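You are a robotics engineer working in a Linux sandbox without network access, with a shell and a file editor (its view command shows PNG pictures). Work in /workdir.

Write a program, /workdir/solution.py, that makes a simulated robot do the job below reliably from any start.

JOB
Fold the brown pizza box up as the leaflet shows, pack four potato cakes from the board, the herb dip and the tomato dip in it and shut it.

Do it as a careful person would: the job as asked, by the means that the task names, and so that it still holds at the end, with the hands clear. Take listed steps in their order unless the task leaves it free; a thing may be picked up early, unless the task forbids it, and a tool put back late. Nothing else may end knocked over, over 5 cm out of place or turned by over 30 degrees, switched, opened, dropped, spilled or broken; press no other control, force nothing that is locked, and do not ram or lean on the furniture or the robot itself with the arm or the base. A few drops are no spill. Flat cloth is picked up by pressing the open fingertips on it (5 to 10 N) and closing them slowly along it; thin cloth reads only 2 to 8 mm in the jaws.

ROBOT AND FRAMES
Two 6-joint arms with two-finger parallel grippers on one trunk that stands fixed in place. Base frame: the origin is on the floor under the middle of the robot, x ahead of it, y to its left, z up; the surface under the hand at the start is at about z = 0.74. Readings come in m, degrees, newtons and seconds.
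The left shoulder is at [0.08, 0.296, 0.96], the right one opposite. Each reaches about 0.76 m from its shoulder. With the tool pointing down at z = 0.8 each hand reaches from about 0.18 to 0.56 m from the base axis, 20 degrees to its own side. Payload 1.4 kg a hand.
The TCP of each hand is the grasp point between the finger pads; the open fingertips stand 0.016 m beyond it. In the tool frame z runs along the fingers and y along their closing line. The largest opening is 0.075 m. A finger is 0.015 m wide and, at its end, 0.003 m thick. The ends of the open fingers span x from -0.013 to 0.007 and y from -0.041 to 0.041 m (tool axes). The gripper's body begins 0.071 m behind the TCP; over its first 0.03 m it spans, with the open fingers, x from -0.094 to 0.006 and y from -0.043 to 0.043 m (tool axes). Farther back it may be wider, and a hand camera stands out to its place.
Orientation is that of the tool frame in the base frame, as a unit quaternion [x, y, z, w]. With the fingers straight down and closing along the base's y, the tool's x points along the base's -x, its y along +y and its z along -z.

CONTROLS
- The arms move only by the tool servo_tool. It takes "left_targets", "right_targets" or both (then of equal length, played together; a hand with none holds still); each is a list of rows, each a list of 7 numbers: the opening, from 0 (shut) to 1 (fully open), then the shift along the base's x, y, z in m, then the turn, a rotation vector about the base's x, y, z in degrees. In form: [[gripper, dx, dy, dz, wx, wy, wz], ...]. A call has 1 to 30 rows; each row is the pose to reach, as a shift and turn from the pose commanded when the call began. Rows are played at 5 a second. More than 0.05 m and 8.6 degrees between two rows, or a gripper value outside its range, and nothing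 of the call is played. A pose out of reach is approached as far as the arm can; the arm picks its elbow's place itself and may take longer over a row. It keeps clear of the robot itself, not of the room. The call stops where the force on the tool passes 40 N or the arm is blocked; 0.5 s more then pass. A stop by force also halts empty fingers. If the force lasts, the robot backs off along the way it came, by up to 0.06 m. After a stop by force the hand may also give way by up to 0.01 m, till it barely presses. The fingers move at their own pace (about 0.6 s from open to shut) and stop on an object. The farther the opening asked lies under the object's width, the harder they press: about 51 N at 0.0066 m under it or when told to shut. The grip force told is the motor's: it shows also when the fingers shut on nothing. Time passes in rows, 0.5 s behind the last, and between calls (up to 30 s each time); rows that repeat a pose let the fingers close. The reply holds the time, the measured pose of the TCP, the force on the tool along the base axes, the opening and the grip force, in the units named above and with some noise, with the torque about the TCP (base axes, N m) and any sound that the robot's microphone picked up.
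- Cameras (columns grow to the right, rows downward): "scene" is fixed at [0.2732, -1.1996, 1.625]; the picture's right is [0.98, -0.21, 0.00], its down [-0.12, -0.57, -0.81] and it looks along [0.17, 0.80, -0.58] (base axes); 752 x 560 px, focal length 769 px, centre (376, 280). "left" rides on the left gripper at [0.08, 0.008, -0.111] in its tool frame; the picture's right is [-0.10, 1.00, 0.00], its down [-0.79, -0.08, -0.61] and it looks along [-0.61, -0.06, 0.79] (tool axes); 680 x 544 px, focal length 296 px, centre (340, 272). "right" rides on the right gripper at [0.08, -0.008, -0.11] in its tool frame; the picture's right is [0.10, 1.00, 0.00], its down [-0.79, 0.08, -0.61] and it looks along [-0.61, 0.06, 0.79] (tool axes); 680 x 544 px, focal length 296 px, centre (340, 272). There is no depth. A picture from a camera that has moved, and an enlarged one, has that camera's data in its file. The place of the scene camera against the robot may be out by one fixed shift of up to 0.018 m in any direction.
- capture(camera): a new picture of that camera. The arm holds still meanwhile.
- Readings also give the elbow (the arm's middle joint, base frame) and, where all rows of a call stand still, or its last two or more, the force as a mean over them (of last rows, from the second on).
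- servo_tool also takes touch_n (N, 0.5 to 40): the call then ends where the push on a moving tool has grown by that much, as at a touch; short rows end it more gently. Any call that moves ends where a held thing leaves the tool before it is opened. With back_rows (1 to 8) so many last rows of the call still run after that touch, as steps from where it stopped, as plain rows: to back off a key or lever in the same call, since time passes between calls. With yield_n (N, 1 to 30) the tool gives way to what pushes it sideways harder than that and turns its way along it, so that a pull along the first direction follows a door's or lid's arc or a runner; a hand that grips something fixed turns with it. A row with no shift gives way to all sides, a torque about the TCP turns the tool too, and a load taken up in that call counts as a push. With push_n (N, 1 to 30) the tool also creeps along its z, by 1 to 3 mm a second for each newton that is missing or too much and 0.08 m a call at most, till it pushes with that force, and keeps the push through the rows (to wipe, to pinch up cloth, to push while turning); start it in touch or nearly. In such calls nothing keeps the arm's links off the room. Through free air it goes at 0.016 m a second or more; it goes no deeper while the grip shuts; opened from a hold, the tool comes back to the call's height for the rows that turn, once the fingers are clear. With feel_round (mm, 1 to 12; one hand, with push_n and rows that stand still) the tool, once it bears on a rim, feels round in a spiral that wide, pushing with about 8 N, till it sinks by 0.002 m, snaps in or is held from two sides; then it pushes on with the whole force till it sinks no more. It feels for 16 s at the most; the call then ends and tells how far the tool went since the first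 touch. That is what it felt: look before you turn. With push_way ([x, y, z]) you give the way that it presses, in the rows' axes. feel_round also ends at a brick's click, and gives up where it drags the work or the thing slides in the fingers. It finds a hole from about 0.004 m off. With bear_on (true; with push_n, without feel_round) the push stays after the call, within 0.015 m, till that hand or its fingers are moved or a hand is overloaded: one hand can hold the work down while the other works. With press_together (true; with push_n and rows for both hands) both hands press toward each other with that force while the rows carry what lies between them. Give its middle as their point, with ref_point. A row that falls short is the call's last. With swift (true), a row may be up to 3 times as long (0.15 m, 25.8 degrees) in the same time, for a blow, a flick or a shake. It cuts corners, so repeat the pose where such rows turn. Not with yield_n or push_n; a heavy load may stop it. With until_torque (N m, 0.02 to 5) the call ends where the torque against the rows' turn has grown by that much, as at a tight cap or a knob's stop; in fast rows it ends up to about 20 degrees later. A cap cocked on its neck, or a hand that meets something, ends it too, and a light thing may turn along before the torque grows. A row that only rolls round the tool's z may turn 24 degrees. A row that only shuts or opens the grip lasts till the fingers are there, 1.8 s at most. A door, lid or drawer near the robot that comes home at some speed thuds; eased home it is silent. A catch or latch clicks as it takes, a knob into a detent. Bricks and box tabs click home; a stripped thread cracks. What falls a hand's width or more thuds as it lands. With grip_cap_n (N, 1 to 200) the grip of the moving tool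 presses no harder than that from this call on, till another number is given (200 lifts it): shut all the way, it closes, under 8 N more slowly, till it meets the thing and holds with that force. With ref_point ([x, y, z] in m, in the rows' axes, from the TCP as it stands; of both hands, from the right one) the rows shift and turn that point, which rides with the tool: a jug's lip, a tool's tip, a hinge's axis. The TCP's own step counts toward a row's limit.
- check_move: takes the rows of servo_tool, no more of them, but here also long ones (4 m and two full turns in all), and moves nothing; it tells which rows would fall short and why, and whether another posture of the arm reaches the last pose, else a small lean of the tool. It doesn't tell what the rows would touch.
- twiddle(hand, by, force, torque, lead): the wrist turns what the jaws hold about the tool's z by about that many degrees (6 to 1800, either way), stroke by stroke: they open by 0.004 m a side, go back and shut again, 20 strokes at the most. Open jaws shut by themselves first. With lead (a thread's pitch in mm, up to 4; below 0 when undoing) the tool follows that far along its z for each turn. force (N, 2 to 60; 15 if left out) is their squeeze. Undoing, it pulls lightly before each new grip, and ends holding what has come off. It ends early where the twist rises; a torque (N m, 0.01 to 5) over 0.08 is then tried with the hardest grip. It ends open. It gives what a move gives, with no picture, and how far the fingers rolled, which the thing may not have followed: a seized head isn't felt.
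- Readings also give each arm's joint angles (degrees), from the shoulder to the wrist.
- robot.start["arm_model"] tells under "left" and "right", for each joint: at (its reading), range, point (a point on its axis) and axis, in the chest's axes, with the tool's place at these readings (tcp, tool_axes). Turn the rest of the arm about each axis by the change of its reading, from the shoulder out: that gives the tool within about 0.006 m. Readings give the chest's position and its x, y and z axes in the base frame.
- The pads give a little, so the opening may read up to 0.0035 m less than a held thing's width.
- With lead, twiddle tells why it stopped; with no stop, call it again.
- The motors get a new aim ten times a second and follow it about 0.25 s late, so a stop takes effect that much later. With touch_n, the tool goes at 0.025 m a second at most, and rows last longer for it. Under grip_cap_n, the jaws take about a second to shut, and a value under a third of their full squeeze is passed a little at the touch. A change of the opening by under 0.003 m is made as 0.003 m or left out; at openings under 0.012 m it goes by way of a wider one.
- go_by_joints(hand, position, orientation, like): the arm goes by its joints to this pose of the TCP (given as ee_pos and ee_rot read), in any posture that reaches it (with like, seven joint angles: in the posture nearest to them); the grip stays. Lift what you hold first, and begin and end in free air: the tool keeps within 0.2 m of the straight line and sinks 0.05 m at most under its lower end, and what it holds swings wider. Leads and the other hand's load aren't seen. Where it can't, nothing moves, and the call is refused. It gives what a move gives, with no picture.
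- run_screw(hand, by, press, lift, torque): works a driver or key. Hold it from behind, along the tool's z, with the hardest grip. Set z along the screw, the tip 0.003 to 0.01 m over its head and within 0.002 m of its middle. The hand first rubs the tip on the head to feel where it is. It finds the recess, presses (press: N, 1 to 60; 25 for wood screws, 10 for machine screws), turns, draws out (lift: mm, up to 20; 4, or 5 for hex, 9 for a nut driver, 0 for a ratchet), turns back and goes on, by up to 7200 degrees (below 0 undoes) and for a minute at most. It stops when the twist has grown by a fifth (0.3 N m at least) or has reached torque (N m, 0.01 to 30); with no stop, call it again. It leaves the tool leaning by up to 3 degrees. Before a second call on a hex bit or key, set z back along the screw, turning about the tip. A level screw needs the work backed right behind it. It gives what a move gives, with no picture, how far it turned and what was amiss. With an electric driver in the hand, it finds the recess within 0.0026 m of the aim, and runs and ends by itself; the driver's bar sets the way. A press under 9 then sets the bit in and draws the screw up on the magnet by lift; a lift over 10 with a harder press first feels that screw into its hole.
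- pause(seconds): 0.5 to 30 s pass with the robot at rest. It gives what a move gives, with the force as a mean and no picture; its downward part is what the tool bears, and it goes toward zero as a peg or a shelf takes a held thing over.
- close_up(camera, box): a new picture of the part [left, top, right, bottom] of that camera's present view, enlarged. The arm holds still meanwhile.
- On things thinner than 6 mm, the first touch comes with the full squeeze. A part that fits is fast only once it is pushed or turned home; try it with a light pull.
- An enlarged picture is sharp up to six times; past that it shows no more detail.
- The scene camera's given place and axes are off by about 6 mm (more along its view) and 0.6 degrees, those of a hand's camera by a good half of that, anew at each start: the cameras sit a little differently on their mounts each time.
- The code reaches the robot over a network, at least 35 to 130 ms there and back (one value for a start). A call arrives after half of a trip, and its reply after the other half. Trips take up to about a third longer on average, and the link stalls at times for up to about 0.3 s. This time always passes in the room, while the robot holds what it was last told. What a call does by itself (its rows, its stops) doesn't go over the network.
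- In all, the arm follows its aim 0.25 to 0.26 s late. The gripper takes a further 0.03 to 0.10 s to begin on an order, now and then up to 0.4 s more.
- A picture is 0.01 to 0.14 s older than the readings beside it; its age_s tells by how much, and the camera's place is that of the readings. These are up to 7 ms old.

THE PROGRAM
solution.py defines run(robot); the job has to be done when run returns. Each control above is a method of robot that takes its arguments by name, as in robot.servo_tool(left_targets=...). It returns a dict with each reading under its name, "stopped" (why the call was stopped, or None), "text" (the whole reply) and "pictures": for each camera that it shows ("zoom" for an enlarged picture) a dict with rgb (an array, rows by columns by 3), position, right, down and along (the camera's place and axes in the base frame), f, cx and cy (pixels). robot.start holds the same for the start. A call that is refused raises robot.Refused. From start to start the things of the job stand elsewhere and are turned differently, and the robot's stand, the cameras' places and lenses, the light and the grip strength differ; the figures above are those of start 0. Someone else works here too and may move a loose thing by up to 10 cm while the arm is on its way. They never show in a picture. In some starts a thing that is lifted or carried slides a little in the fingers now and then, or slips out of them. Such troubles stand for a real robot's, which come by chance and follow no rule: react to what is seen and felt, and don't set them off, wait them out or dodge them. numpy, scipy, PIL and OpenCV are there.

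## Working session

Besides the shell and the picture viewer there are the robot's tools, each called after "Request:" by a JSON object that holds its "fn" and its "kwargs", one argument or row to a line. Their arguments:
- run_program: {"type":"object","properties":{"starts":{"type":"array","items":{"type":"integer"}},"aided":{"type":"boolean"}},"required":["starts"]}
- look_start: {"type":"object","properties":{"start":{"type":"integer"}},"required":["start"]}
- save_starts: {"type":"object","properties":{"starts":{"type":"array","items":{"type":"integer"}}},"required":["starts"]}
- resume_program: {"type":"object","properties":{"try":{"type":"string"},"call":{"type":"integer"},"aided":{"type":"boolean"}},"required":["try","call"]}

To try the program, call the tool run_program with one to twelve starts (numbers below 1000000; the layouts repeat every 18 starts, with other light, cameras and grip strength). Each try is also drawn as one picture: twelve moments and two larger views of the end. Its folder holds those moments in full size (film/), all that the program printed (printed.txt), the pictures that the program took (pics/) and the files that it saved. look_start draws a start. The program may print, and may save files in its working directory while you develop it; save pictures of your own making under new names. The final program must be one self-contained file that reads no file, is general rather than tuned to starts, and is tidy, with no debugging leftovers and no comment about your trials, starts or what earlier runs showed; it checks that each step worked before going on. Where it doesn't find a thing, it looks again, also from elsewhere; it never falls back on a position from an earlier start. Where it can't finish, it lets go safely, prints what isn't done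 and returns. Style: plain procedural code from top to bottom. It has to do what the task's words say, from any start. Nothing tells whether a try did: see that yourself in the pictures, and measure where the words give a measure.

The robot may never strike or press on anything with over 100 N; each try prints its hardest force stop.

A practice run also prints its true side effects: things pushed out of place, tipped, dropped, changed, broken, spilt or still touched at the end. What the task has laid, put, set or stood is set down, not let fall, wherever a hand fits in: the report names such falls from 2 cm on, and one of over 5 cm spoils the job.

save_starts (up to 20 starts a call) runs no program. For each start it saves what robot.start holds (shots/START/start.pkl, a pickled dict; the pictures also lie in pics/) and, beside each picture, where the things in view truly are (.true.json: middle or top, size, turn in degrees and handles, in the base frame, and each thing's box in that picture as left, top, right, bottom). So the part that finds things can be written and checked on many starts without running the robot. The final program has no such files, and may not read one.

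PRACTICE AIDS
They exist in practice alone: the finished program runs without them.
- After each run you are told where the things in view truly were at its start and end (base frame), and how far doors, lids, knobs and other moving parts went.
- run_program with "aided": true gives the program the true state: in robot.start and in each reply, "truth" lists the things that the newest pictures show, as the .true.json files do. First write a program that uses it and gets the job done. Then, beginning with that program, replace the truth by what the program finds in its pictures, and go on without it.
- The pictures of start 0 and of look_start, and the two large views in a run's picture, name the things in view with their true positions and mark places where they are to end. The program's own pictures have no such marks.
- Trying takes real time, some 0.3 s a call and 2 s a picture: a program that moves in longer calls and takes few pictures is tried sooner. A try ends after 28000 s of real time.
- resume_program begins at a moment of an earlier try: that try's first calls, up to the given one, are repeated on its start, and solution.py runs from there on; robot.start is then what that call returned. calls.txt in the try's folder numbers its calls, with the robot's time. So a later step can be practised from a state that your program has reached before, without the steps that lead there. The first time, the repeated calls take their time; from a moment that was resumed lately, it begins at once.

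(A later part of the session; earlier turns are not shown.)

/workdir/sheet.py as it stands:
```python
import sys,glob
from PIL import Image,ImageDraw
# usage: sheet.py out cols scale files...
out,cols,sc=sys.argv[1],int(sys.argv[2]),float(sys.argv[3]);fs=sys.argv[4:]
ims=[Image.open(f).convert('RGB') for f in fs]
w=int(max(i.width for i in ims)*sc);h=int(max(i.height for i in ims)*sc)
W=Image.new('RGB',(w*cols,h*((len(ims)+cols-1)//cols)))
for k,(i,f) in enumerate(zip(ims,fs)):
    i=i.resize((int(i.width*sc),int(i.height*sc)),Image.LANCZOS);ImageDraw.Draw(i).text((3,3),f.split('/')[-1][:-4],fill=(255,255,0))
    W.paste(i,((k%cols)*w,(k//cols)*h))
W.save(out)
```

Request:
{"fn": "run_program", "kwargs": {
  "starts": [78,82,86,81,83,88,92,94,98,74],
  "aided": true
}}

```text
start 78: the program ran to its end; ended at 1854 s after 1284 calls; force stops 3, the hardest at 40 N; side effects: none; picture: runs/139_start78/film.png
truly, at the start (base frame, m): brown pizza box middle [0.481, -0.189, 0.741], turned 165.0 degrees; potato cake middle [0.372, 0.106, 0.758], turned 145.0 degrees; brown pizza box inside top [0.481, -0.19, 0.743], turned 165.0 degrees; potato cake middle [0.457, 0.083, 0.758], turned -75.0 degrees; potato cake middle [0.476, 0.167, 0.758], turned -145.0 degrees; potato cake middle [0.392, 0.19, 0.758], turned 75.0 degrees; herb dip middle [0.564, 0.144, 0.761], turned -105.0 degrees; tomato dip middle [0.542, 0.061, 0.761], turned -105.0 degrees; brown pizza box right side middle [0.363, -0.157, 0.741], turned to 0.0 degrees (shut 90.0, open 0.0); brown pizza box right back ear middle [0.331, -0.28, 0.741], turned to 0.0 degrees (shut 90.0, open 0.0); brown pizza box right front ear middle [0.395, -0.034, 0.741], turned to -0.0 degrees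 (shut 90.0, open 0.0); brown pizza box back wall middle [0.449, -0.312, 0.741], turned to -0.0 degrees (shut 90.0, open 0.0); brown pizza box front wall middle [0.513, -0.065, 0.741], turned to -0.0 degrees (shut 90.0, open 0.0); brown pizza box wall top middle [0.521, -0.038, 0.741], turned to -0.0 degrees (shut 90.0, open 0.0); brown pizza box right lid wing middle [0.308, -0.404, 0.741], turned to 0.0 degrees (shut 90.0, open 0.0); brown pizza box inner wall middle [0.528, -0.01, 0.741], turned to 0.0 degrees (shut 90.0, open 0.0)
truly, at the end (base frame, m): board middle [0.468, 0.125, 0.744], turned -105.0 degrees; brown pizza box wall top middle [0.395, 0.017, 0.793], turned to 79.0 degrees (shut 90.0, open 0.0); brown pizza box front wall middle [0.395, 0.021, 0.767], turned to 89.6 degrees (shut 90.0, open 0.0); brown pizza box inner wall middle [0.395, 0.014, 0.769], turned to 100.0 degrees (shut 90.0, open 0.0)
truly, parts that move: brown pizza box right side turns from 90 (shut) to 0 (open) degrees: 0 at the start, 0 to 130.1 on the way, 90.3 at the end; brown pizza box right back ear turns from 90 (shut) to 0 (open) degrees: 0 at the start, -0.4 to 162.2 on the way, 89.5 at the end; brown pizza box right front ear turns from 90 (shut) to 0 (open) degrees: -0 at the start, -1 to 163.1 on the way, 89.6 at the end; brown pizza box back wall turns from 90 (shut) to 0 (open) degrees: -0 at the start, -0.3 to 90.5 on the way, 87.6 at the end; brown pizza box front wall turns from 90 (shut) to 0 (open) degrees: -0 at the start, -1.4 to 90.6 on the way, 89.6 at the end; brown pizza box wall top turns from 90 (shut) to 0 (open) degrees: -0 at the start, -0 to 82 on the way, 79 at the end; brown pizza box right lid wing turns from 90 (shut) to 0 (open) degrees: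 0 at the start, 0 to 127.3 on the way, 90.4 at the end; brown pizza box inner wall turns from 90 (shut) to 0 (open) degrees: 0 at the start, -0.9 to 124.3 on the way, 100 at the end
food 79; up 478; in 606; wall 756; wings 1047; lid 1098; packing 1242; box 1279;

start 82: the program ran to its end; ended at 1688 s after 1132 calls; force stops 0; side effects: none; picture: runs/139_start82/film.png
truly, at the start (base frame, m): brown pizza box middle [0.489, -0.244, 0.741], turned 161.0 degrees; potato cake middle [0.381, 0.143, 0.758], turned 165.0 degrees; brown pizza box inside top [0.488, -0.245, 0.743], turned 161.0 degrees; potato cake middle [0.444, 0.085, 0.758], turned 95.0 degrees; potato cake middle [0.506, 0.146, 0.758], turned -45.0 degrees; potato cake middle [0.443, 0.205, 0.758], turned 25.0 degrees; herb dip middle [0.381, 0.019, 0.761], turned 135.0 degrees; tomato dip middle [0.319, 0.08, 0.761], turned 135.0 degrees; brown pizza box right front ear middle [0.414, -0.084, 0.741], turned to -0.0 degrees (shut 90.0, open 0.0); brown pizza box right side middle [0.373, -0.205, 0.741], turned to 0.0 degrees (shut 90.0, open 0.0); brown pizza box front wall middle [0.529, -0.123, 0.741], turned to -0.0 degrees (shut 90.0, open 0.0); brown pizza box right back ear middle [0.333, -0.325, 0.741], turned to 0.0 degrees (shut 90.0, open 0.0); brown pizza box wall top middle [0.539, -0.096, 0.741], turned to -0.0 degrees (shut 90.0, open 0.0); brown pizza box inner wall middle [0.548, -0.069, 0.741], turned to 0.0 degrees (shut 90.0, open 0.0); board middle [0.412, 0.112, 0.744], turned 135.0 degrees; brown pizza box back wall middle [0.448, -0.364, 0.741], turned to -0.0 degrees (shut 90.0, open 0.0)
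truly, at the end (base frame, m): board middle [0.411, 0.132, 0.744], turned 133.0 degrees; brown pizza box back wall middle [0.342, -0.232, 0.767], turned to 88.1 degrees (shut 90.0, open 0.0); brown pizza box wall top middle [0.324, -0.032, 0.793], turned to 85.0 degrees (shut 90.0, open 0.0); brown pizza box front wall middle [0.324, -0.029, 0.767], turned to 89.5 degrees (shut 90.0, open 0.0); brown pizza box inner wall middle [0.324, -0.036, 0.768], turned to 94.1 degrees (shut 90.0, open 0.0); brown pizza box right lid wing middle [0.242, -0.142, 0.769], turned to 90.0 degrees (shut 90.0, open 0.0); brown pizza box right side middle [0.237, -0.139, 0.767], turned to 89.6 degrees (shut 90.0, open 0.0); brown pizza box lid middle [0.333, -0.137, 0.789], turned to 93.9 degrees (shut 90.0, open 0.0)
truly, parts that move: brown pizza box right front ear turns from 90 (shut) to 0 (open) degrees: -0 at the start, -1.1 to 163.2 on the way, 89.6 at the end; brown pizza box right side turns from 90 (shut) to 0 (open) degrees: 0 at the start, 0 to 128.1 on the way, 89.6 at the end; brown pizza box front wall turns from 90 (shut) to 0 (open) degrees: -0 at the start, -1 to 91.2 on the way, 89.5 at the end; brown pizza box right back ear turns from 90 (shut) to 0 (open) degrees: 0 at the start, -0.8 to 161.9 on the way, 89.5 at the end; brown pizza box wall top turns from 90 (shut) to 0 (open) degrees: -0 at the start, -0 to 88.7 on the way, 85 at the end; brown pizza box inner wall turns from 90 (shut) to 0 (open) degrees: 0 at the start, 0 to 122.5 on the way, 94.1 at the end; brown pizza box back wall turns from 90 (shut) to 0 (open) degrees: -0 at the start, -0.8 to 90.5 on the way, 88.1 at the end; brown pizza box right lid wing turns from 90 (shut) to 0 (open) degrees: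 0 at the start, 0 to 123.2 on the way, 90 at the end
food 79; up 396; in 512; wall 652; wings 898; lid 950; packing 1088; box 1127;

start 86: the program ran to its end; ended at 1855 s after 1294 calls; force stops 0; side effects: none; picture: runs/139_start86/film.png
truly, at the start (base frame, m): brown pizza box middle [0.469, -0.302, 0.741], turned 172.0 degrees; potato cake middle [0.533, 0.118, 0.758], turned 144.0 degrees; brown pizza box inside top [0.469, -0.303, 0.743], turned 172.0 degrees; potato cake middle [0.448, 0.109, 0.758], turned -146.0 degrees; potato cake middle [0.528, 0.205, 0.758], turned 4.0 degrees; potato cake middle [0.442, 0.197, 0.758], turned 74.0 degrees; herb dip middle [0.541, 0.028, 0.761], turned -176.0 degrees; tomato dip middle [0.455, 0.021, 0.761], turned -176.0 degrees; brown pizza box right front ear middle [0.365, -0.159, 0.741], turned to -0.0 degrees (shut 90.0, open 0.0); brown pizza box right side middle [0.348, -0.285, 0.741], turned to 0.0 degrees (shut 90.0, open 0.0); brown pizza box wall top middle [0.49, -0.147, 0.741], turned to -0.0 degrees (shut 90.0, open 0.0); brown pizza box inner wall middle [0.494, -0.119, 0.741], turned to 0.0 degrees (shut 90.0, open 0.0); brown pizza box front wall middle [0.486, -0.175, 0.741], turned to -0.0 degrees (shut 90.0, open 0.0); board middle [0.492, 0.112, 0.744], turned -176.0 degrees; brown pizza box right back ear middle [0.332, -0.411, 0.741], turned to 0.0 degrees (shut 90.0, open 0.0); brown pizza box left front ear middle [0.607, -0.191, 0.741], turned to -0.0 degrees (shut 90.0, open 0.0)
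truly, at the end (base frame, m): board middle [0.492, 0.127, 0.744], turned -178.0 degrees; brown pizza box back wall middle [0.346, -0.226, 0.767], turned to 88.0 degrees (shut 90.0, open 0.0); brown pizza box wall top middle [0.335, -0.025, 0.793], turned to 76.1 degrees (shut 90.0, open 0.0); brown pizza box front wall middle [0.335, -0.022, 0.767], turned to 89.6 degrees (shut 90.0, open 0.0); brown pizza box inner wall middle [0.336, -0.029, 0.769], turned to 102.9 degrees (shut 90.0, open 0.0)
truly, parts that move: brown pizza box right front ear turns from 90 (shut) to 0 (open) degrees: -0 at the start, -0.7 to 163.1 on the way, 89.6 at the end; brown pizza box right side turns from 90 (shut) to 0 (open) degrees: 0 at the start, 0 to 95.2 on the way, 90 at the end; brown pizza box wall top turns from 90 (shut) to 0 (open) degrees: -0 at the start, -0 to 87.4 on the way, 76.1 at the end; brown pizza box inner wall turns from 90 (shut) to 0 (open) degrees: 0 at the start, -0.6 to 121.5 on the way, 102.9 at the end; brown pizza box front wall turns from 90 (shut) to 0 (open) degrees: -0 at the start, -1 to 90.6 on the way, 89.6 at the end; brown pizza box right back ear turns from 90 (shut) to 0 (open) degrees: 0 at the start, -0.7 to 161.2 on the way, 89.5 at the end; brown pizza box left front ear turns from 90 (shut) to 0 (open) degrees: -0 at the start, -27.8 to 159.7 on the way, 89.6 at the end; brown pizza box right lid wing turns from 90 (shut) to 0 (open) degrees: 0 at the start, 0 to 130.1 on the way, 90.8 at the end
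food 79; up 466; in 578; wall 736; wings 1029; lid 1079; packing 1250; box 1289;

start 81: the program ran to its end; ended at 1786 s after 1227 calls; force stops 0; side effects: none; picture: runs/139_start81/film.png
truly, at the start (base frame, m): brown pizza box middle [0.489, -0.259, 0.741], turned 173.0 degrees; potato cake middle [0.404, 0.014, 0.758], turned 162.0 degrees; brown pizza box inside top [0.489, -0.261, 0.743], turned 173.0 degrees; potato cake middle [0.492, 0.016, 0.758], turned -58.0 degrees; potato cake middle [0.399, 0.1, 0.758], turned 92.0 degrees; potato cake middle [0.486, 0.101, 0.758], turned -128.0 degrees; herb dip middle [0.577, 0.105, 0.761], turned -88.0 degrees; tomato dip middle [0.58, 0.019, 0.761], turned -88.0 degrees; brown pizza box right front ear middle [0.384, -0.118, 0.741], turned to -0.0 degrees (shut 90.0, open 0.0); brown pizza box right side middle [0.368, -0.244, 0.741], turned to 0.0 degrees (shut 90.0, open 0.0); brown pizza box front wall middle [0.505, -0.133, 0.741], turned to -0.0 degrees (shut 90.0, open 0.0); brown pizza box wall top middle [0.509, -0.104, 0.741], turned to -0.0 degrees (shut 90.0, open 0.0); brown pizza box inner wall middle [0.512, -0.076, 0.741], turned to 0.0 degrees (shut 90.0, open 0.0); brown pizza box right back ear middle [0.352, -0.37, 0.741], turned to 0.0 degrees (shut 90.0, open 0.0); board middle [0.49, 0.059, 0.744], turned -88.0 degrees; brown pizza box back wall middle [0.473, -0.386, 0.741], turned to -0.0 degrees (shut 90.0, open 0.0)
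truly, at the end (base frame, m): brown pizza box back wall middle [0.358, -0.239, 0.767], turned to 88.0 degrees (shut 90.0, open 0.0); board middle [0.49, 0.06, 0.744], turned -88.0 degrees; brown pizza box wall top middle [0.348, -0.038, 0.793], turned to 83.7 degrees (shut 90.0, open 0.0); brown pizza box front wall middle [0.348, -0.035, 0.767], turned to 89.5 degrees (shut 90.0, open 0.0); brown pizza box inner wall middle [0.348, -0.042, 0.768], turned to 95.4 degrees (shut 90.0, open 0.0); brown pizza box right lid wing middle [0.261, -0.145, 0.769], turned to 90.4 degrees (shut 90.0, open 0.0); brown pizza box right side middle [0.256, -0.141, 0.767], turned to 89.9 degrees (shut 90.0, open 0.0)
truly, parts that move: brown pizza box right front ear turns from 90 (shut) to 0 (open) degrees: -0 at the start, -0.9 to 163.8 on the way, 89.6 at the end; brown pizza box right side turns from 90 (shut) to 0 (open) degrees: 0 at the start, 0 to 129.6 on the way, 89.9 at the end; brown pizza box front wall turns from 90 (shut) to 0 (open) degrees: -0 at the start, -0.9 to 90.6 on the way, 89.5 at the end; brown pizza box wall top turns from 90 (shut) to 0 (open) degrees: -0 at the start, -0 to 87.2 on the way, 83.7 at the end; brown pizza box inner wall turns from 90 (shut) to 0 (open) degrees: 0 at the start, 0 to 121.8 on the way, 95.4 at the end; brown pizza box right back ear turns from 90 (shut) to 0 (open) degrees: 0 at the start, -0.6 to 90.7 on the way, 89.5 at the end; brown pizza box back wall turns from 90 (shut) to 0 (open) degrees: -0 at the start, -0.4 to 90.6 on the way, 88 at the end; brown pizza box right lid wing turns from 90 (shut) to 0 (open) degrees: 0 at the start, 0 to 127.6 on the way, 90.4 at the end
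food 82; up 451; in 551; wall 692; wings 984; lid 1036; packing 1183; box 1222;

start 83: the program ran to its end; ended at 1854 s after 1242 calls; force stops 1, the hardest at 40 N; side effects: none; picture: runs/139_start83/film.png
truly, at the start (base frame, m): brown pizza box middle [0.523, -0.253, 0.741], turned 150.0 degrees; potato cake middle [0.617, 0.015, 0.758], turned -104.0 degrees; brown pizza box inside top [0.522, -0.254, 0.743], turned 150.0 degrees; potato cake middle [0.551, 0.121, 0.758], turned 106.0 degrees; potato cake middle [0.636, 0.099, 0.758], turned -34.0 degrees; potato cake middle [0.533, 0.037, 0.758], turned 36.0 degrees; herb dip middle [0.444, 0.058, 0.761], turned 76.0 degrees; tomato dip middle [0.465, 0.142, 0.761], turned 76.0 degrees; brown pizza box right side middle [0.417, -0.191, 0.741], turned to 0.0 degrees (shut 90.0, open 0.0); brown pizza box right front ear middle [0.482, -0.081, 0.741], turned to -0.0 degrees (shut 90.0, open 0.0); brown pizza box right back ear middle [0.354, -0.301, 0.741], turned to 0.0 degrees (shut 90.0, open 0.0); brown pizza box front wall middle [0.587, -0.143, 0.741], turned to -0.0 degrees (shut 90.0, open 0.0); brown pizza box back wall middle [0.459, -0.363, 0.741], turned to -0.0 degrees (shut 90.0, open 0.0); brown pizza box wall top middle [0.602, -0.118, 0.741], turned to -0.0 degrees (shut 90.0, open 0.0); brown pizza box right lid wing middle [0.299, -0.414, 0.741], turned to 0.0 degrees (shut 90.0, open 0.0); board middle [0.54, 0.079, 0.744], turned 76.0 degrees
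truly, at the end (base frame, m): brown pizza box wall top middle [0.373, 0.006, 0.793], turned to 85.3 degrees (shut 90.0, open 0.0); brown pizza box front wall middle [0.373, 0.009, 0.767], turned to 89.5 degrees (shut 90.0, open 0.0); brown pizza box inner wall middle [0.374, 0.002, 0.768], turned to 93.8 degrees (shut 90.0, open 0.0); board middle [0.543, 0.091, 0.744], turned 73.0 degrees; brown pizza box back wall middle [0.389, -0.195, 0.767], turned to 87.9 degrees (shut 90.0, open 0.0)
truly, parts that move: brown pizza box right side turns from 90 (shut) to 0 (open) degrees: 0 at the start, 0 to 131.4 on the way, 89.8 at the end; brown pizza box right front ear turns from 90 (shut) to 0 (open) degrees: -0 at the start, -1 to 164.5 on the way, 89.6 at the end; brown pizza box right back ear turns from 90 (shut) to 0 (open) degrees: 0 at the start, -1 to 162.3 on the way, 89.5 at the end; brown pizza box front wall turns from 90 (shut) to 0 (open) degrees: -0 at the start, -0.9 to 92 on the way, 89.5 at the end; brown pizza box back wall turns from 90 (shut) to 0 (open) degrees: -0 at the start, -0.7 to 90.5 on the way, 87.9 at the end; brown pizza box wall top turns from 90 (shut) to 0 (open) degrees: -0 at the start, -0 to 89.2 on the way, 85.3 at the end; brown pizza box right lid wing turns from 90 (shut) to 0 (open) degrees: 0 at the start, 0 to 125.1 on the way, 90.5 at the end; brown pizza box lid flap turns from 90 (shut) to 0 (open) degrees: 0 at the start, 0 to 118.4 on the way, 85.7 at the end
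food 79; up 404; in 520; wall 668; wings 1012; lid 1062; packing 1200; box 1237;

start 88: the program ran to its end; ended at 2399 s after 1671 calls; force stops 2, the hardest at 40 N; side effects: potato cake was dropped, not set down; potato cake was let fall 6 cm into its place; picture: runs/139_start88/film.png
truly, at the start (base frame, m): brown pizza box middle [0.386, -0.291, 0.741], turned 171.0 degrees; potato cake middle [0.356, 0.113, 0.758], turned -140.0 degrees; brown pizza box inside top [0.386, -0.293, 0.743], turned 171.0 degrees; potato cake middle [0.271, 0.13, 0.758], turned 80.0 degrees; potato cake middle [0.344, 0.028, 0.758], turned -70.0 degrees; potato cake middle [0.257, 0.045, 0.758], turned 150.0 degrees; herb dip middle [0.446, 0.098, 0.761], turned -100.0 degrees; tomato dip middle [0.43, 0.013, 0.761], turned -100.0 degrees; brown pizza box right side middle [0.265, -0.273, 0.741], turned to 0.0 degrees (shut 90.0, open 0.0); brown pizza box right front ear middle [0.284, -0.147, 0.741], turned to -0.0 degrees (shut 90.0, open 0.0); brown pizza box front wall middle [0.405, -0.165, 0.741], turned to -0.0 degrees (shut 90.0, open 0.0); brown pizza box wall top middle [0.409, -0.137, 0.741], turned to -0.0 degrees (shut 90.0, open 0.0); board middle [0.352, 0.072, 0.744], turned -100.0 degrees; brown pizza box inner wall middle [0.414, -0.109, 0.741], turned to 0.0 degrees (shut 90.0, open 0.0); brown pizza box right back ear middle [0.247, -0.398, 0.741], turned to 0.0 degrees (shut 90.0, open 0.0); brown pizza box back wall middle [0.367, -0.417, 0.741], turned to -0.0 degrees (shut 90.0, open 0.0)
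truly, at the end (base frame, m): brown pizza box middle [0.327, -0.157, 0.741], turned -179.0 degrees; potato cake middle [0.363, -0.212, 0.753], turned 64.0 degrees; brown pizza box inside top [0.327, -0.159, 0.743], turned -179.0 degrees; potato cake middle [0.29, -0.095, 0.753], turned 156.0 degrees; potato cake middle [0.343, 0.028, 0.758], turned -67.0 degrees; potato cake middle [0.356, 0.113, 0.758], turned -140.0 degrees; herb dip middle [0.446, 0.098, 0.761], turned -100.0 degrees; tomato dip middle [0.431, 0.013, 0.761], turned -100.0 degrees; brown pizza box lid flap middle [0.335, -0.471, 0.887], turned to 51.1 degrees (shut 90.0, open 0.0); brown pizza box right lid wing middle [0.241, -0.381, 0.837], turned to 90.8 degrees (shut 90.0, open 0.0); brown pizza box lid middle [0.333, -0.386, 0.817], turned to -0.9 degrees (shut 90.0, open 0.0); brown pizza box left lid wing middle [0.424, -0.376, 0.837], turned to 89.9 degrees (shut 90.0, open 0.0); brown pizza box back wall middle [0.33, -0.281, 0.755], turned to 31.5 degrees (shut 90.0, open 0.0); brown pizza box right back ear middle [0.261, -0.258, 0.767], turned to 88.8 degrees (shut 90.0, open 0.0); board middle [0.352, 0.072, 0.744], turned -100.0 degrees; brown pizza box left back ear middle [0.398, -0.256, 0.767], turned to 85.1 degrees (shut 90.0, open 0.0)
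truly, parts that move: brown pizza box right side turns from 90 (shut) to 0 (open) degrees: 0 at the start, 0 to 129.9 on the way, 89.9 at the end; brown pizza box right front ear turns from 90 (shut) to 0 (open) degrees: -0 at the start, -0.8 to 164.4 on the way, 89.6 at the end; brown pizza box front wall turns from 90 (shut) to 0 (open) degrees: -0 at the start, -1 to 90.6 on the way, 89.4 at the end; brown pizza box wall top turns from 90 (shut) to 0 (open) degrees: -0 at the start, -0 to 87.5 on the way, 86.6 at the end; brown pizza box inner wall turns from 90 (shut) to 0 (open) degrees: 0 at the start, 0 to 122.3 on the way, 92.6 at the end; brown pizza box right back ear turns from 90 (shut) to 0 (open) degrees: 0 at the start, -0.1 to 162.9 on the way, 88.8 at the end; brown pizza box back wall turns from 90 (shut) to 0 (open) degrees: -0 at the start, -0.6 to 90.5 on the way, 31.5 at the end; brown pizza box left side turns from 90 (shut) to 0 (open) degrees: 0 at the start, 0 to 145.7 on the way, 89 at the end
food 79; up 489; in 605; wall 745; wings 1067; lid 1119; FAILED the food cannot be packed

start 92: the program ran to its end; ended at 1918 s after 1344 calls; force stops 1, the hardest at 40 N; side effects: none; picture: runs/139_start92/film.png
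truly, at the start (base frame, m): brown pizza box middle [0.472, -0.199, 0.741], turned 180.0 degrees; potato cake middle [0.529, 0.287, 0.758], turned 1.0 degrees; brown pizza box inside top [0.472, -0.2, 0.743], turned 180.0 degrees; potato cake middle [0.529, 0.2, 0.758], turned 141.0 degrees; potato cake middle [0.443, 0.284, 0.758], turned 71.0 degrees; potato cake middle [0.443, 0.196, 0.758], turned -149.0 degrees; herb dip middle [0.531, 0.109, 0.761], turned -179.0 degrees; tomato dip middle [0.445, 0.108, 0.761], turned -179.0 degrees; brown pizza box right front ear middle [0.351, -0.07, 0.741], turned to -0.0 degrees (shut 90.0, open 0.0); brown pizza box right side middle [0.35, -0.198, 0.741], turned to 0.0 degrees (shut 90.0, open 0.0); board middle [0.487, 0.196, 0.744], turned -179.0 degrees; brown pizza box front wall middle [0.473, -0.071, 0.741], turned to -0.0 degrees (shut 90.0, open 0.0); brown pizza box wall top middle [0.474, -0.042, 0.741], turned to -0.0 degrees (shut 90.0, open 0.0); brown pizza box inner wall middle [0.474, -0.014, 0.741], turned to 0.0 degrees (shut 90.0, open 0.0); brown pizza box right back ear middle [0.35, -0.324, 0.741], turned to 0.0 degrees (shut 90.0, open 0.0); brown pizza box back wall middle [0.472, -0.326, 0.741], turned to -0.0 degrees (shut 90.0, open 0.0)
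truly, at the end (base frame, m): brown pizza box middle [0.408, -0.057, 0.741], turned -174.0 degrees; board middle [0.487, 0.196, 0.744], turned -179.0 degrees; brown pizza box wall top middle [0.398, 0.041, 0.793], turned to 78.9 degrees (shut 90.0, open 0.0); brown pizza box front wall middle [0.398, 0.045, 0.767], turned to 89.6 degrees (shut 90.0, open 0.0); brown pizza box inner wall middle [0.398, 0.038, 0.769], turned to 100.1 degrees (shut 90.0, open 0.0)
truly, parts that move: brown pizza box right front ear turns from 90 (shut) to 0 (open) degrees: -0 at the start, -1.2 to 163.7 on the way, 89.6 at the end; brown pizza box right side turns from 90 (shut) to 0 (open) degrees: 0 at the start, 0 to 128.7 on the way, 90.2 at the end; brown pizza box front wall turns from 90 (shut) to 0 (open) degrees: -0 at the start, -1 to 90.7 on the way, 89.6 at the end; brown pizza box wall top turns from 90 (shut) to 0 (open) degrees: -0 at the start, -0 to 81.9 on the way, 78.9 at the end; brown pizza box inner wall turns from 90 (shut) to 0 (open) degrees: 0 at the start, -1.1 to 121.2 on the way, 100.1 at the end; brown pizza box right back ear turns from 90 (shut) to 0 (open) degrees: 0 at the start, -1.3 to 163.3 on the way, 89.5 at the end; brown pizza box back wall turns from 90 (shut) to 0 (open) degrees: -0 at the start, -0.5 to 90.5 on the way, 87.8 at the end; brown pizza box right lid wing turns from 90 (shut) to 0 (open) degrees: 0 at the start, 0 to 133 on the way, 90.5 at the end
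food 79; up 504; in 604; wall 748; wings 1114; lid 1164; packing 1302; box 1339;

start 94: the program ran to its end; ended at 1770 s after 1188 calls; force stops 0; side effects: none; picture: runs/139_start94/film.png
truly, at the start (base frame, m): brown pizza box middle [0.509, -0.236, 0.741], turned 158.0 degrees; potato cake middle [0.569, 0.151, 0.758], turned -22.0 degrees; brown pizza box inside top [0.509, -0.237, 0.743], turned 158.0 degrees; potato cake middle [0.482, 0.069, 0.758], turned 48.0 degrees; potato cake middle [0.568, 0.065, 0.758], turned -92.0 degrees; potato cake middle [0.481, 0.155, 0.758], turned 118.0 degrees; herb dip middle [0.391, 0.071, 0.761], turned 88.0 degrees; tomato dip middle [0.393, 0.157, 0.761], turned 88.0 degrees; board middle [0.48, 0.111, 0.744], turned 88.0 degrees; brown pizza box right side middle [0.396, -0.189, 0.741], turned to 0.0 degrees (shut 90.0, open 0.0); brown pizza box right front ear middle [0.445, -0.071, 0.741], turned to -0.0 degrees (shut 90.0, open 0.0); brown pizza box right back ear middle [0.348, -0.306, 0.741], turned to 0.0 degrees (shut 90.0, open 0.0); brown pizza box front wall middle [0.558, -0.118, 0.741], turned to -0.0 degrees (shut 90.0, open 0.0); brown pizza box back wall middle [0.461, -0.353, 0.741], turned to -0.0 degrees (shut 90.0, open 0.0); brown pizza box wall top middle [0.569, -0.091, 0.741], turned to -0.0 degrees (shut 90.0, open 0.0); brown pizza box right lid wing middle [0.309, -0.426, 0.741], turned to 0.0 degrees (shut 90.0, open 0.0)
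truly, at the end (base frame, m): board middle [0.48, 0.111, 0.744], turned 88.0 degrees; brown pizza box wall top middle [0.388, 0.007, 0.793], turned to 80.6 degrees (shut 90.0, open 0.0); brown pizza box front wall middle [0.388, 0.01, 0.767], turned to 89.5 degrees (shut 90.0, open 0.0); brown pizza box inner wall middle [0.389, 0.003, 0.769], turned to 98.5 degrees (shut 90.0, open 0.0); brown pizza box back wall middle [0.408, -0.193, 0.767], turned to 87.6 degrees (shut 90.0, open 0.0)
truly, parts that move: brown pizza box right side turns from 90 (shut) to 0 (open) degrees: 0 at the start, 0 to 128.3 on the way, 90.1 at the end; brown pizza box right front ear turns from 90 (shut) to 0 (open) degrees: -0 at the start, -1.1 to 164.2 on the way, 89.6 at the end; brown pizza box right back ear turns from 90 (shut) to 0 (open) degrees: 0 at the start, -0.2 to 162.8 on the way, 89.5 at the end; brown pizza box front wall turns from 90 (shut) to 0 (open) degrees: -0 at the start, -1 to 90.6 on the way, 89.5 at the end; brown pizza box back wall turns from 90 (shut) to 0 (open) degrees: -0 at the start, -0.3 to 90.5 on the way, 87.6 at the end; brown pizza box wall top turns from 90 (shut) to 0 (open) degrees: -0 at the start, -0 to 83.6 on the way, 80.6 at the end; brown pizza box right lid wing turns from 90 (shut) to 0 (open) degrees: 0 at the start, 0 to 126.2 on the way, 90.4 at the end; brown pizza box lid flap turns from 90 (shut) to 0 (open) degrees: 0 at the start, -0.1 to 104 on the way, 85.5 at the end
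food 79; up 441; in 541; wall 680; wings 956; lid 1008; packing 1146; box 1183;

start 98: the program ran to its end; ended at 2081 s after 1517 calls; force stops 1, the hardest at 40 N; side effects: none; picture: runs/139_start98/film.png
truly, at the start (base frame, m): brown pizza box middle [0.493, -0.147, 0.741], turned -161.0 degrees; potato cake middle [0.434, 0.154, 0.758], turned 156.0 degrees; brown pizza box inside top [0.493, -0.149, 0.743], turned -161.0 degrees; potato cake middle [0.524, 0.234, 0.758], turned -134.0 degrees; potato cake middle [0.522, 0.148, 0.758], turned -64.0 degrees; potato cake middle [0.438, 0.24, 0.758], turned 86.0 degrees; herb dip middle [0.615, 0.229, 0.761], turned -94.0 degrees; tomato dip middle [0.61, 0.143, 0.761], turned -94.0 degrees; brown pizza box right front ear middle [0.336, -0.066, 0.741], turned to -0.0 degrees (shut 90.0, open 0.0); brown pizza box right side middle [0.377, -0.187, 0.741], turned to 0.0 degrees (shut 90.0, open 0.0); brown pizza box wall top middle [0.442, 0.001, 0.741], turned to -0.0 degrees (shut 90.0, open 0.0); brown pizza box front wall middle [0.452, -0.027, 0.741], turned to -0.0 degrees (shut 90.0, open 0.0); brown pizza box inner wall middle [0.433, 0.028, 0.741], turned to 0.0 degrees (shut 90.0, open 0.0); brown pizza box right back ear middle [0.418, -0.306, 0.741], turned to 0.0 degrees (shut 90.0, open 0.0); brown pizza box left front ear middle [0.567, 0.013, 0.741], turned to -0.0 degrees (shut 90.0, open 0.0); brown pizza box back wall middle [0.534, -0.268, 0.741], turned to -0.0 degrees (shut 90.0, open 0.0)
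truly, at the end (base frame, m): board middle [0.525, 0.192, 0.744], turned -94.0 degrees; brown pizza box wall top middle [0.4, -0.006, 0.793], turned to 84.4 degrees (shut 90.0, open 0.0); brown pizza box front wall middle [0.4, -0.003, 0.767], turned to 89.5 degrees (shut 90.0, open 0.0)
truly, parts that move: brown pizza box right front ear turns from 90 (shut) to 0 (open) degrees: -0 at the start, -0.8 to 164.5 on the way, 89.6 at the end; brown pizza box right side turns from 90 (shut) to 0 (open) degrees: 0 at the start, 0 to 125.4 on the way, 89.9 at the end; brown pizza box wall top turns from 90 (shut) to 0 (open) degrees: -0 at the start, -0 to 89.1 on the way, 84.4 at the end; brown pizza box front wall turns from 90 (shut) to 0 (open) degrees: -0 at the start, -1 to 90.6 on the way, 89.5 at the end; brown pizza box inner wall turns from 90 (shut) to 0 (open) degrees: 0 at the start, -1.3 to 123.1 on the way, 94.8 at the end; brown pizza box right back ear turns from 90 (shut) to 0 (open) degrees: 0 at the start, -0.1 to 162.6 on the way, 89.5 at the end; brown pizza box left front ear turns from 90 (shut) to 0 (open) degrees: -0 at the start, -24.8 to 156.8 on the way, 89.6 at the end; brown pizza box back wall turns from 90 (shut) to 0 (open) degrees: -0 at the start, -0.5 to 90.5 on the way, 87.6 at the end
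food 206; up 568; in 684; wall 926; wings 1216; lid 1268; packing 1436; box 1513;

start 74: the program ran to its end; ended at 1838 s after 1237 calls; force stops 2, the hardest at 40 N; side effects: none; picture: runs/139_start74/film.png
truly, at the start (base frame, m): brown pizza box middle [0.472, -0.199, 0.741], turned 180.0 degrees; potato cake middle [0.529, 0.287, 0.758], turned 1.0 degrees; brown pizza box inside top [0.472, -0.2, 0.743], turned 180.0 degrees; potato cake middle [0.529, 0.2, 0.758], turned 141.0 degrees; potato cake middle [0.443, 0.284, 0.758], turned 71.0 degrees; potato cake middle [0.443, 0.196, 0.758], turned -149.0 degrees; herb dip middle [0.531, 0.109, 0.761], turned -179.0 degrees; tomato dip middle [0.445, 0.108, 0.761], turned -179.0 degrees; brown pizza box right front ear middle [0.351, -0.07, 0.741], turned to -0.0 degrees (shut 90.0, open 0.0); brown pizza box right side middle [0.35, -0.198, 0.741], turned to 0.0 degrees (shut 90.0, open 0.0); board middle [0.487, 0.196, 0.744], turned -179.0 degrees; brown pizza box front wall middle [0.473, -0.071, 0.741], turned to -0.0 degrees (shut 90.0, open 0.0); brown pizza box wall top middle [0.474, -0.042, 0.741], turned to -0.0 degrees (shut 90.0, open 0.0); brown pizza box inner wall middle [0.474, -0.014, 0.741], turned to 0.0 degrees (shut 90.0, open 0.0); brown pizza box right back ear middle [0.35, -0.324, 0.741], turned to 0.0 degrees (shut 90.0, open 0.0); brown pizza box left front ear middle [0.595, -0.072, 0.741], turned to -0.0 degrees (shut 90.0, open 0.0)
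truly, at the end (base frame, m): board middle [0.487, 0.196, 0.744], turned -179.0 degrees; brown pizza box wall top middle [0.396, 0.048, 0.793], turned to 81.1 degrees (shut 90.0, open 0.0); brown pizza box front wall middle [0.395, 0.051, 0.767], turned to 89.5 degrees (shut 90.0, open 0.0); brown pizza box inner wall middle [0.396, 0.044, 0.768], turned to 98.0 degrees (shut 90.0, open 0.0)
truly, parts that move: brown pizza box right front ear turns from 90 (shut) to 0 (open) degrees: -0 at the start, -0.9 to 163.3 on the way, 89.6 at the end; brown pizza box right side turns from 90 (shut) to 0 (open) degrees: 0 at the start, 0 to 125.1 on the way, 90.3 at the end; brown pizza box front wall turns from 90 (shut) to 0 (open) degrees: -0 at the start, -1 to 90.6 on the way, 89.5 at the end; brown pizza box wall top turns from 90 (shut) to 0 (open) degrees: -0 at the start, -0 to 84 on the way, 81.1 at the end; brown pizza box inner wall turns from 90 (shut) to 0 (open) degrees: 0 at the start, 0 to 124.4 on the way, 98 at the end; brown pizza box right back ear turns from 90 (shut) to 0 (open) degrees: 0 at the start, -0.9 to 162.3 on the way, 89.5 at the end; brown pizza box left front ear turns from 90 (shut) to 0 (open) degrees: -0 at the start, -27.8 to 156.3 on the way, 89.6 at the end; brown pizza box right lid wing turns from 90 (shut) to 0 (open) degrees: 0 at the start, 0 to 129.7 on the way, 90.4 at the end
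food 79; up 457; in 555; wall 699; wings 1007; lid 1057; packing 1195; box 1232;
```

```bash
cd /workdir; sed -n '/MARK folding the lid/,$p' runs/139_start88/log.txt | cut -c1-220 | head -90
```

```text
MARK folding the lid 1119 1746
1752 see1125 @329,-162,180 d1,1,-0.1 300/343 | 
1759 see1131 @328,-162,180 d0,1,-0.1 295/334 l=-2 bw=32 | 
stock 3 c-36,-270:92 c-20,-185:82 c48,-291:69 c63,-206:56 h-124,-254:79 t-107,-170:69
gc42.0/3.7
held p s33 f1 z2 h2 t1 w42.0 -35,57
1801 see1163 @328,-162,181 d0,1,0.2 123/132 | 
gc43.7/2.8
1820 EXTRA ['stopped in row 12 (left hand): the held thing left the tool; the commanded pose is now the measured one']
HITCH transfer stopped in row 12 (left hand): the held thing left the tool; the commanded pose is now the measured one
1830 see1189 @329,-160,180 d1,3,-0.1 273/326 l=2 bw=30 | 
stock 2 c-35,-268:92 c36,-61:91 c-19,-183:82 c-35,58:65 h-122,-251:78 t-105,-168:68
  food 1204 cake box 37,-55 err 0,-5 NONE
HITCH transfer the cake is not where it was
1860 see1214 @328,-161,180 d0,2,-0.0 282/336 nfe=86 l=2 bw=29 | 
stock 2 c-36,-269:92 c34,-62:91 c-21,-184:82 c-36,57:64 h-124,-252:78 t-107,-168:69
  food 1229 cake box 36,-55 err 0,-5 NONE
HITCH transfer the cake is not where it was
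1891 see1239 @329,-162,180 d1,1,-0.1 273/326 | 
1898 see1245 @328,-161,180 d0,2,-0.1 299/354 l=-0 bw=31 | 
stock 2 c-36,-269:92 c35,-62:91 c-20,-185:82 c-35,57:64 h-123,-252:78 t-106,-169:69
  food 1260 cake box 36,-56 err 1,-5 NONE
HITCH transfer the cake is not where it was
1925 see1270 @329,-161,180 d1,2,-0.1 289/326 l=2 bw=29 | 
stock 2 c-35,-269:92 c35,-62:91 c-19,-184:82 c-35,57:65 h-123,-252:78 t-105,-168:69
  food 1285 cake box 36,-55 err 0,-5 NONE
HITCH transfer the cake is not where it was
1956 see1295 @328,-161,180 d0,2,-0.1 272/333 nfe=86 l=2 bw=29 | 
stock 2 c-36,-269:91 c34,-62:91 c-20,-185:82 c-36,58:65 h-124,-252:78 t-106,-169:66
  food 1310 cake box 36,-56 err 1,-5 NONE
HITCH transfer the cake is not where it was
1987 see1320 @328,-161,180 d0,2,-0.1 277/335 l=3 bw=29 | 
stock 2 c-36,-269:92 c35,-62:91 c-20,-184:82 c-35,57:65 h-124,-252:78 t-106,-168:68
  food 1335 cake box 36,-56 err 1,-4 NONE
HITCH transfer the cake is not where it was
2018 see1345 @328,-161,180 d0,2,0.0 294/331 l=2 bw=29 | 
stock 2 c-37,-269:92 c34,-62:91 c-21,-184:82 c-35,57:64 h-124,-252:78 t-107,-169:67
  food 1360 cake box 35,-56 err 1,-5 NONE
HITCH transfer the cake is not where it was
2049 see1370 @328,-161,180 d0,2,-0.1 285/339 l=3 bw=29 | 
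stock 2 c-36,-269:92 c34,-62:91 c-20,-184:82 c-36,58:65 h-124,-252:79 t-106,-168:68
  food 1385 cake box 36,-55 err 1,-5 NONE
HITCH transfer the cake is not where it was
2079 see1395 @329,-163,180 d1,1,-0.1 276/325 | 
2086 see1401 @328,-162,180 d0,2,-0.1 299/354 l=-1 bw=32 | 
stock 2 c-36,-269:92 c35,-63:91 c-20,-185:82 c-36,57:64 h-124,-253:79 t-106,-169:68
  food 1416 cake box 36,-56 err 1,-4 NONE
HITCH transfer the cake is not where it was
2113 see1426 @329,-162,180 d1,1,-0.1 281/325 | 
2120 see1432 @328,-161,180 d0,2,-0.1 295/350 l=-0 bw=31 | 
stock 2 c-36,-269:92 c35,-62:91 c-20,-184:82 c-35,57:64 h-123,-252:78 t-106,-169:68
  food 1447 cake box 36,-55 err 0,-5 NONE
HITCH transfer the cake is not where it was
2147 see1457 @329,-162,180 d1,1,-0.1 272/318 | 
2154 see1463 @328,-162,180 d0,1,-0.1 290/341 l=-2 bw=32 | 
stock 2 c-36,-270:92 c35,-63:91 c-20,-185:82 c-36,56:64 h-124,-253:78 t-106,-169:68
  food 1478 cake box 36,-57 err 1,-4 NONE
HITCH transfer the cake is not where it was
2182 see1488 @329,-162,180 d1,1,-0.1 270/315 | 
2188 see1494 @328,-161,180 d0,2,-0.2 293/351 l=0 bw=31 | 
stock 2 c-36,-269:91 c35,-62:91 c-20,-185:82 c-36,57:64 h-123,-253:79 t-106,-169:68
  food 1509 cake box 36,-55 err 1,-6 NONE
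HITCH transfer the cake is not where it was
2216 see1519 @329,-162,180 d2,1,-0.1 282/321 | 
2223 see1525 @328,-161,180 d0,2,-0.1 295/351 l=-1 bw=31 | 
stock 2 c-36,-269:92 c35,-62:91 c-20,-184:82 c-36,57:65 h-124,-252:78 t-106,-169:67
  food 1540 cake box 36,-56 err 1,-5 NONE
HITCH transfer the cake is not where it was
2250 see1550 @328,-161,180 d0,2,-0.1 272/326 l=2 bw=29 | 
stock 2 c-36,-269:92 c35,-62:91 c-20,-184:82 c-36,57:64 h-124,-252:78 t-106,-169:69
  food 1565 cake box 36,-56 err 1,-5 NONE
HITCH transfer the cake is not where it was
2281 see1575 @328,-161,180 d0,2,-0.1 283/328 l=2 bw=29 | 
stock 2 c-36,-269:92 c35,-62:91 c-21,-185:82 c-36,57:64 h-124,-252:79 t-107,-169:68
  food 1590 cake box 35,-55 err 1,-5 NONE
HITCH transfer the cake is not where it was
2311 see1600 @327,-162,180 d0,1,-0.0 287/337 l=2 bw=30 | 
stock 2 c-37,-270:92 c34,-63:91 c-21,-185:82 c-35,56:64 h-124,-253:77 t-107,-169:69
  food 1615 cake box 35,-57 err 0,-4 NONE
HITCH transfer the cake is not where it was
2342 see1625 @328,-161,180 d0,3,-0.1 272/349 l=2 bw=29 | 
stock 2 c-36,-268:92 c35,-61:91 c-20,-183:82 c-35,58:64 h-124,-251:79 t-106,-168:68
  food 1640 cake box 36,-54 err 1,-6 NONE
HITCH transfer the cake is not where it was
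2372 see1650 @328,-161,180 d0,2,-0.1 287/331 l=2 bw=29 | 
stock 2 c-36,-269:92 c35,-62:91 c-20,-184:82 c-35,57:64 h-123,-252:77 t-106,-169:69
  food 1665 cake box 36,-56 err 0,-5 NONE
HITCH transfer the cake is not where it was
FAILED the food cannot be packed
Not done: packing, shutting the box (the food cannot be packed).
```

```bash
cd /workdir && ls runs/139_start88/food1[12]*.jpg | head -12; python sheet.py /tmp/a.png 3 0.7 runs/139_start88/food11[4-9]*.jpg runs/139_start88/food1204.jpg; sed -n '1165,1183p' runs/139_start88/calls.txt | cut -c1-200
```

```text
runs/139_start88/food1149.jpg
runs/139_start88/food1152.jpg
runs/139_start88/food1163.jpg
runs/139_start88/food1169.jpg
runs/139_start88/food1172.jpg
runs/139_start88/food1201.jpg
runs/139_start88/food1204.jpg
runs/139_start88/food1226.jpg
runs/139_start88/food1229.jpg
runs/139_start88/food1257.jpg
runs/139_start88/food1260.jpg
runs/139_start88/food1282.jpg
1165 1801.5 s check_move
1166 1801.6 s check_move
1167 1801.7 s check_move
1168 1805.4 s servo_tool
1169 1805.5 s capture
1170 1806.0 s check_move
1171 1807.6 s servo_tool
1172 1807.8 s capture
1173 1808.2 s check_move
1174 1809.9 s servo_tool
1175 1810.0 s check_move
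1176 1815.7 s servo_tool
1177 1815.9 s check_move
1178 1819.6 s servo_tool
1179 1819.7 s check_move
1180 1821.2 s servo_tool
1181 1821.3 s check_move
1182 1822.5 s servo_tool
1183 1823.4 s go_by_joints
```

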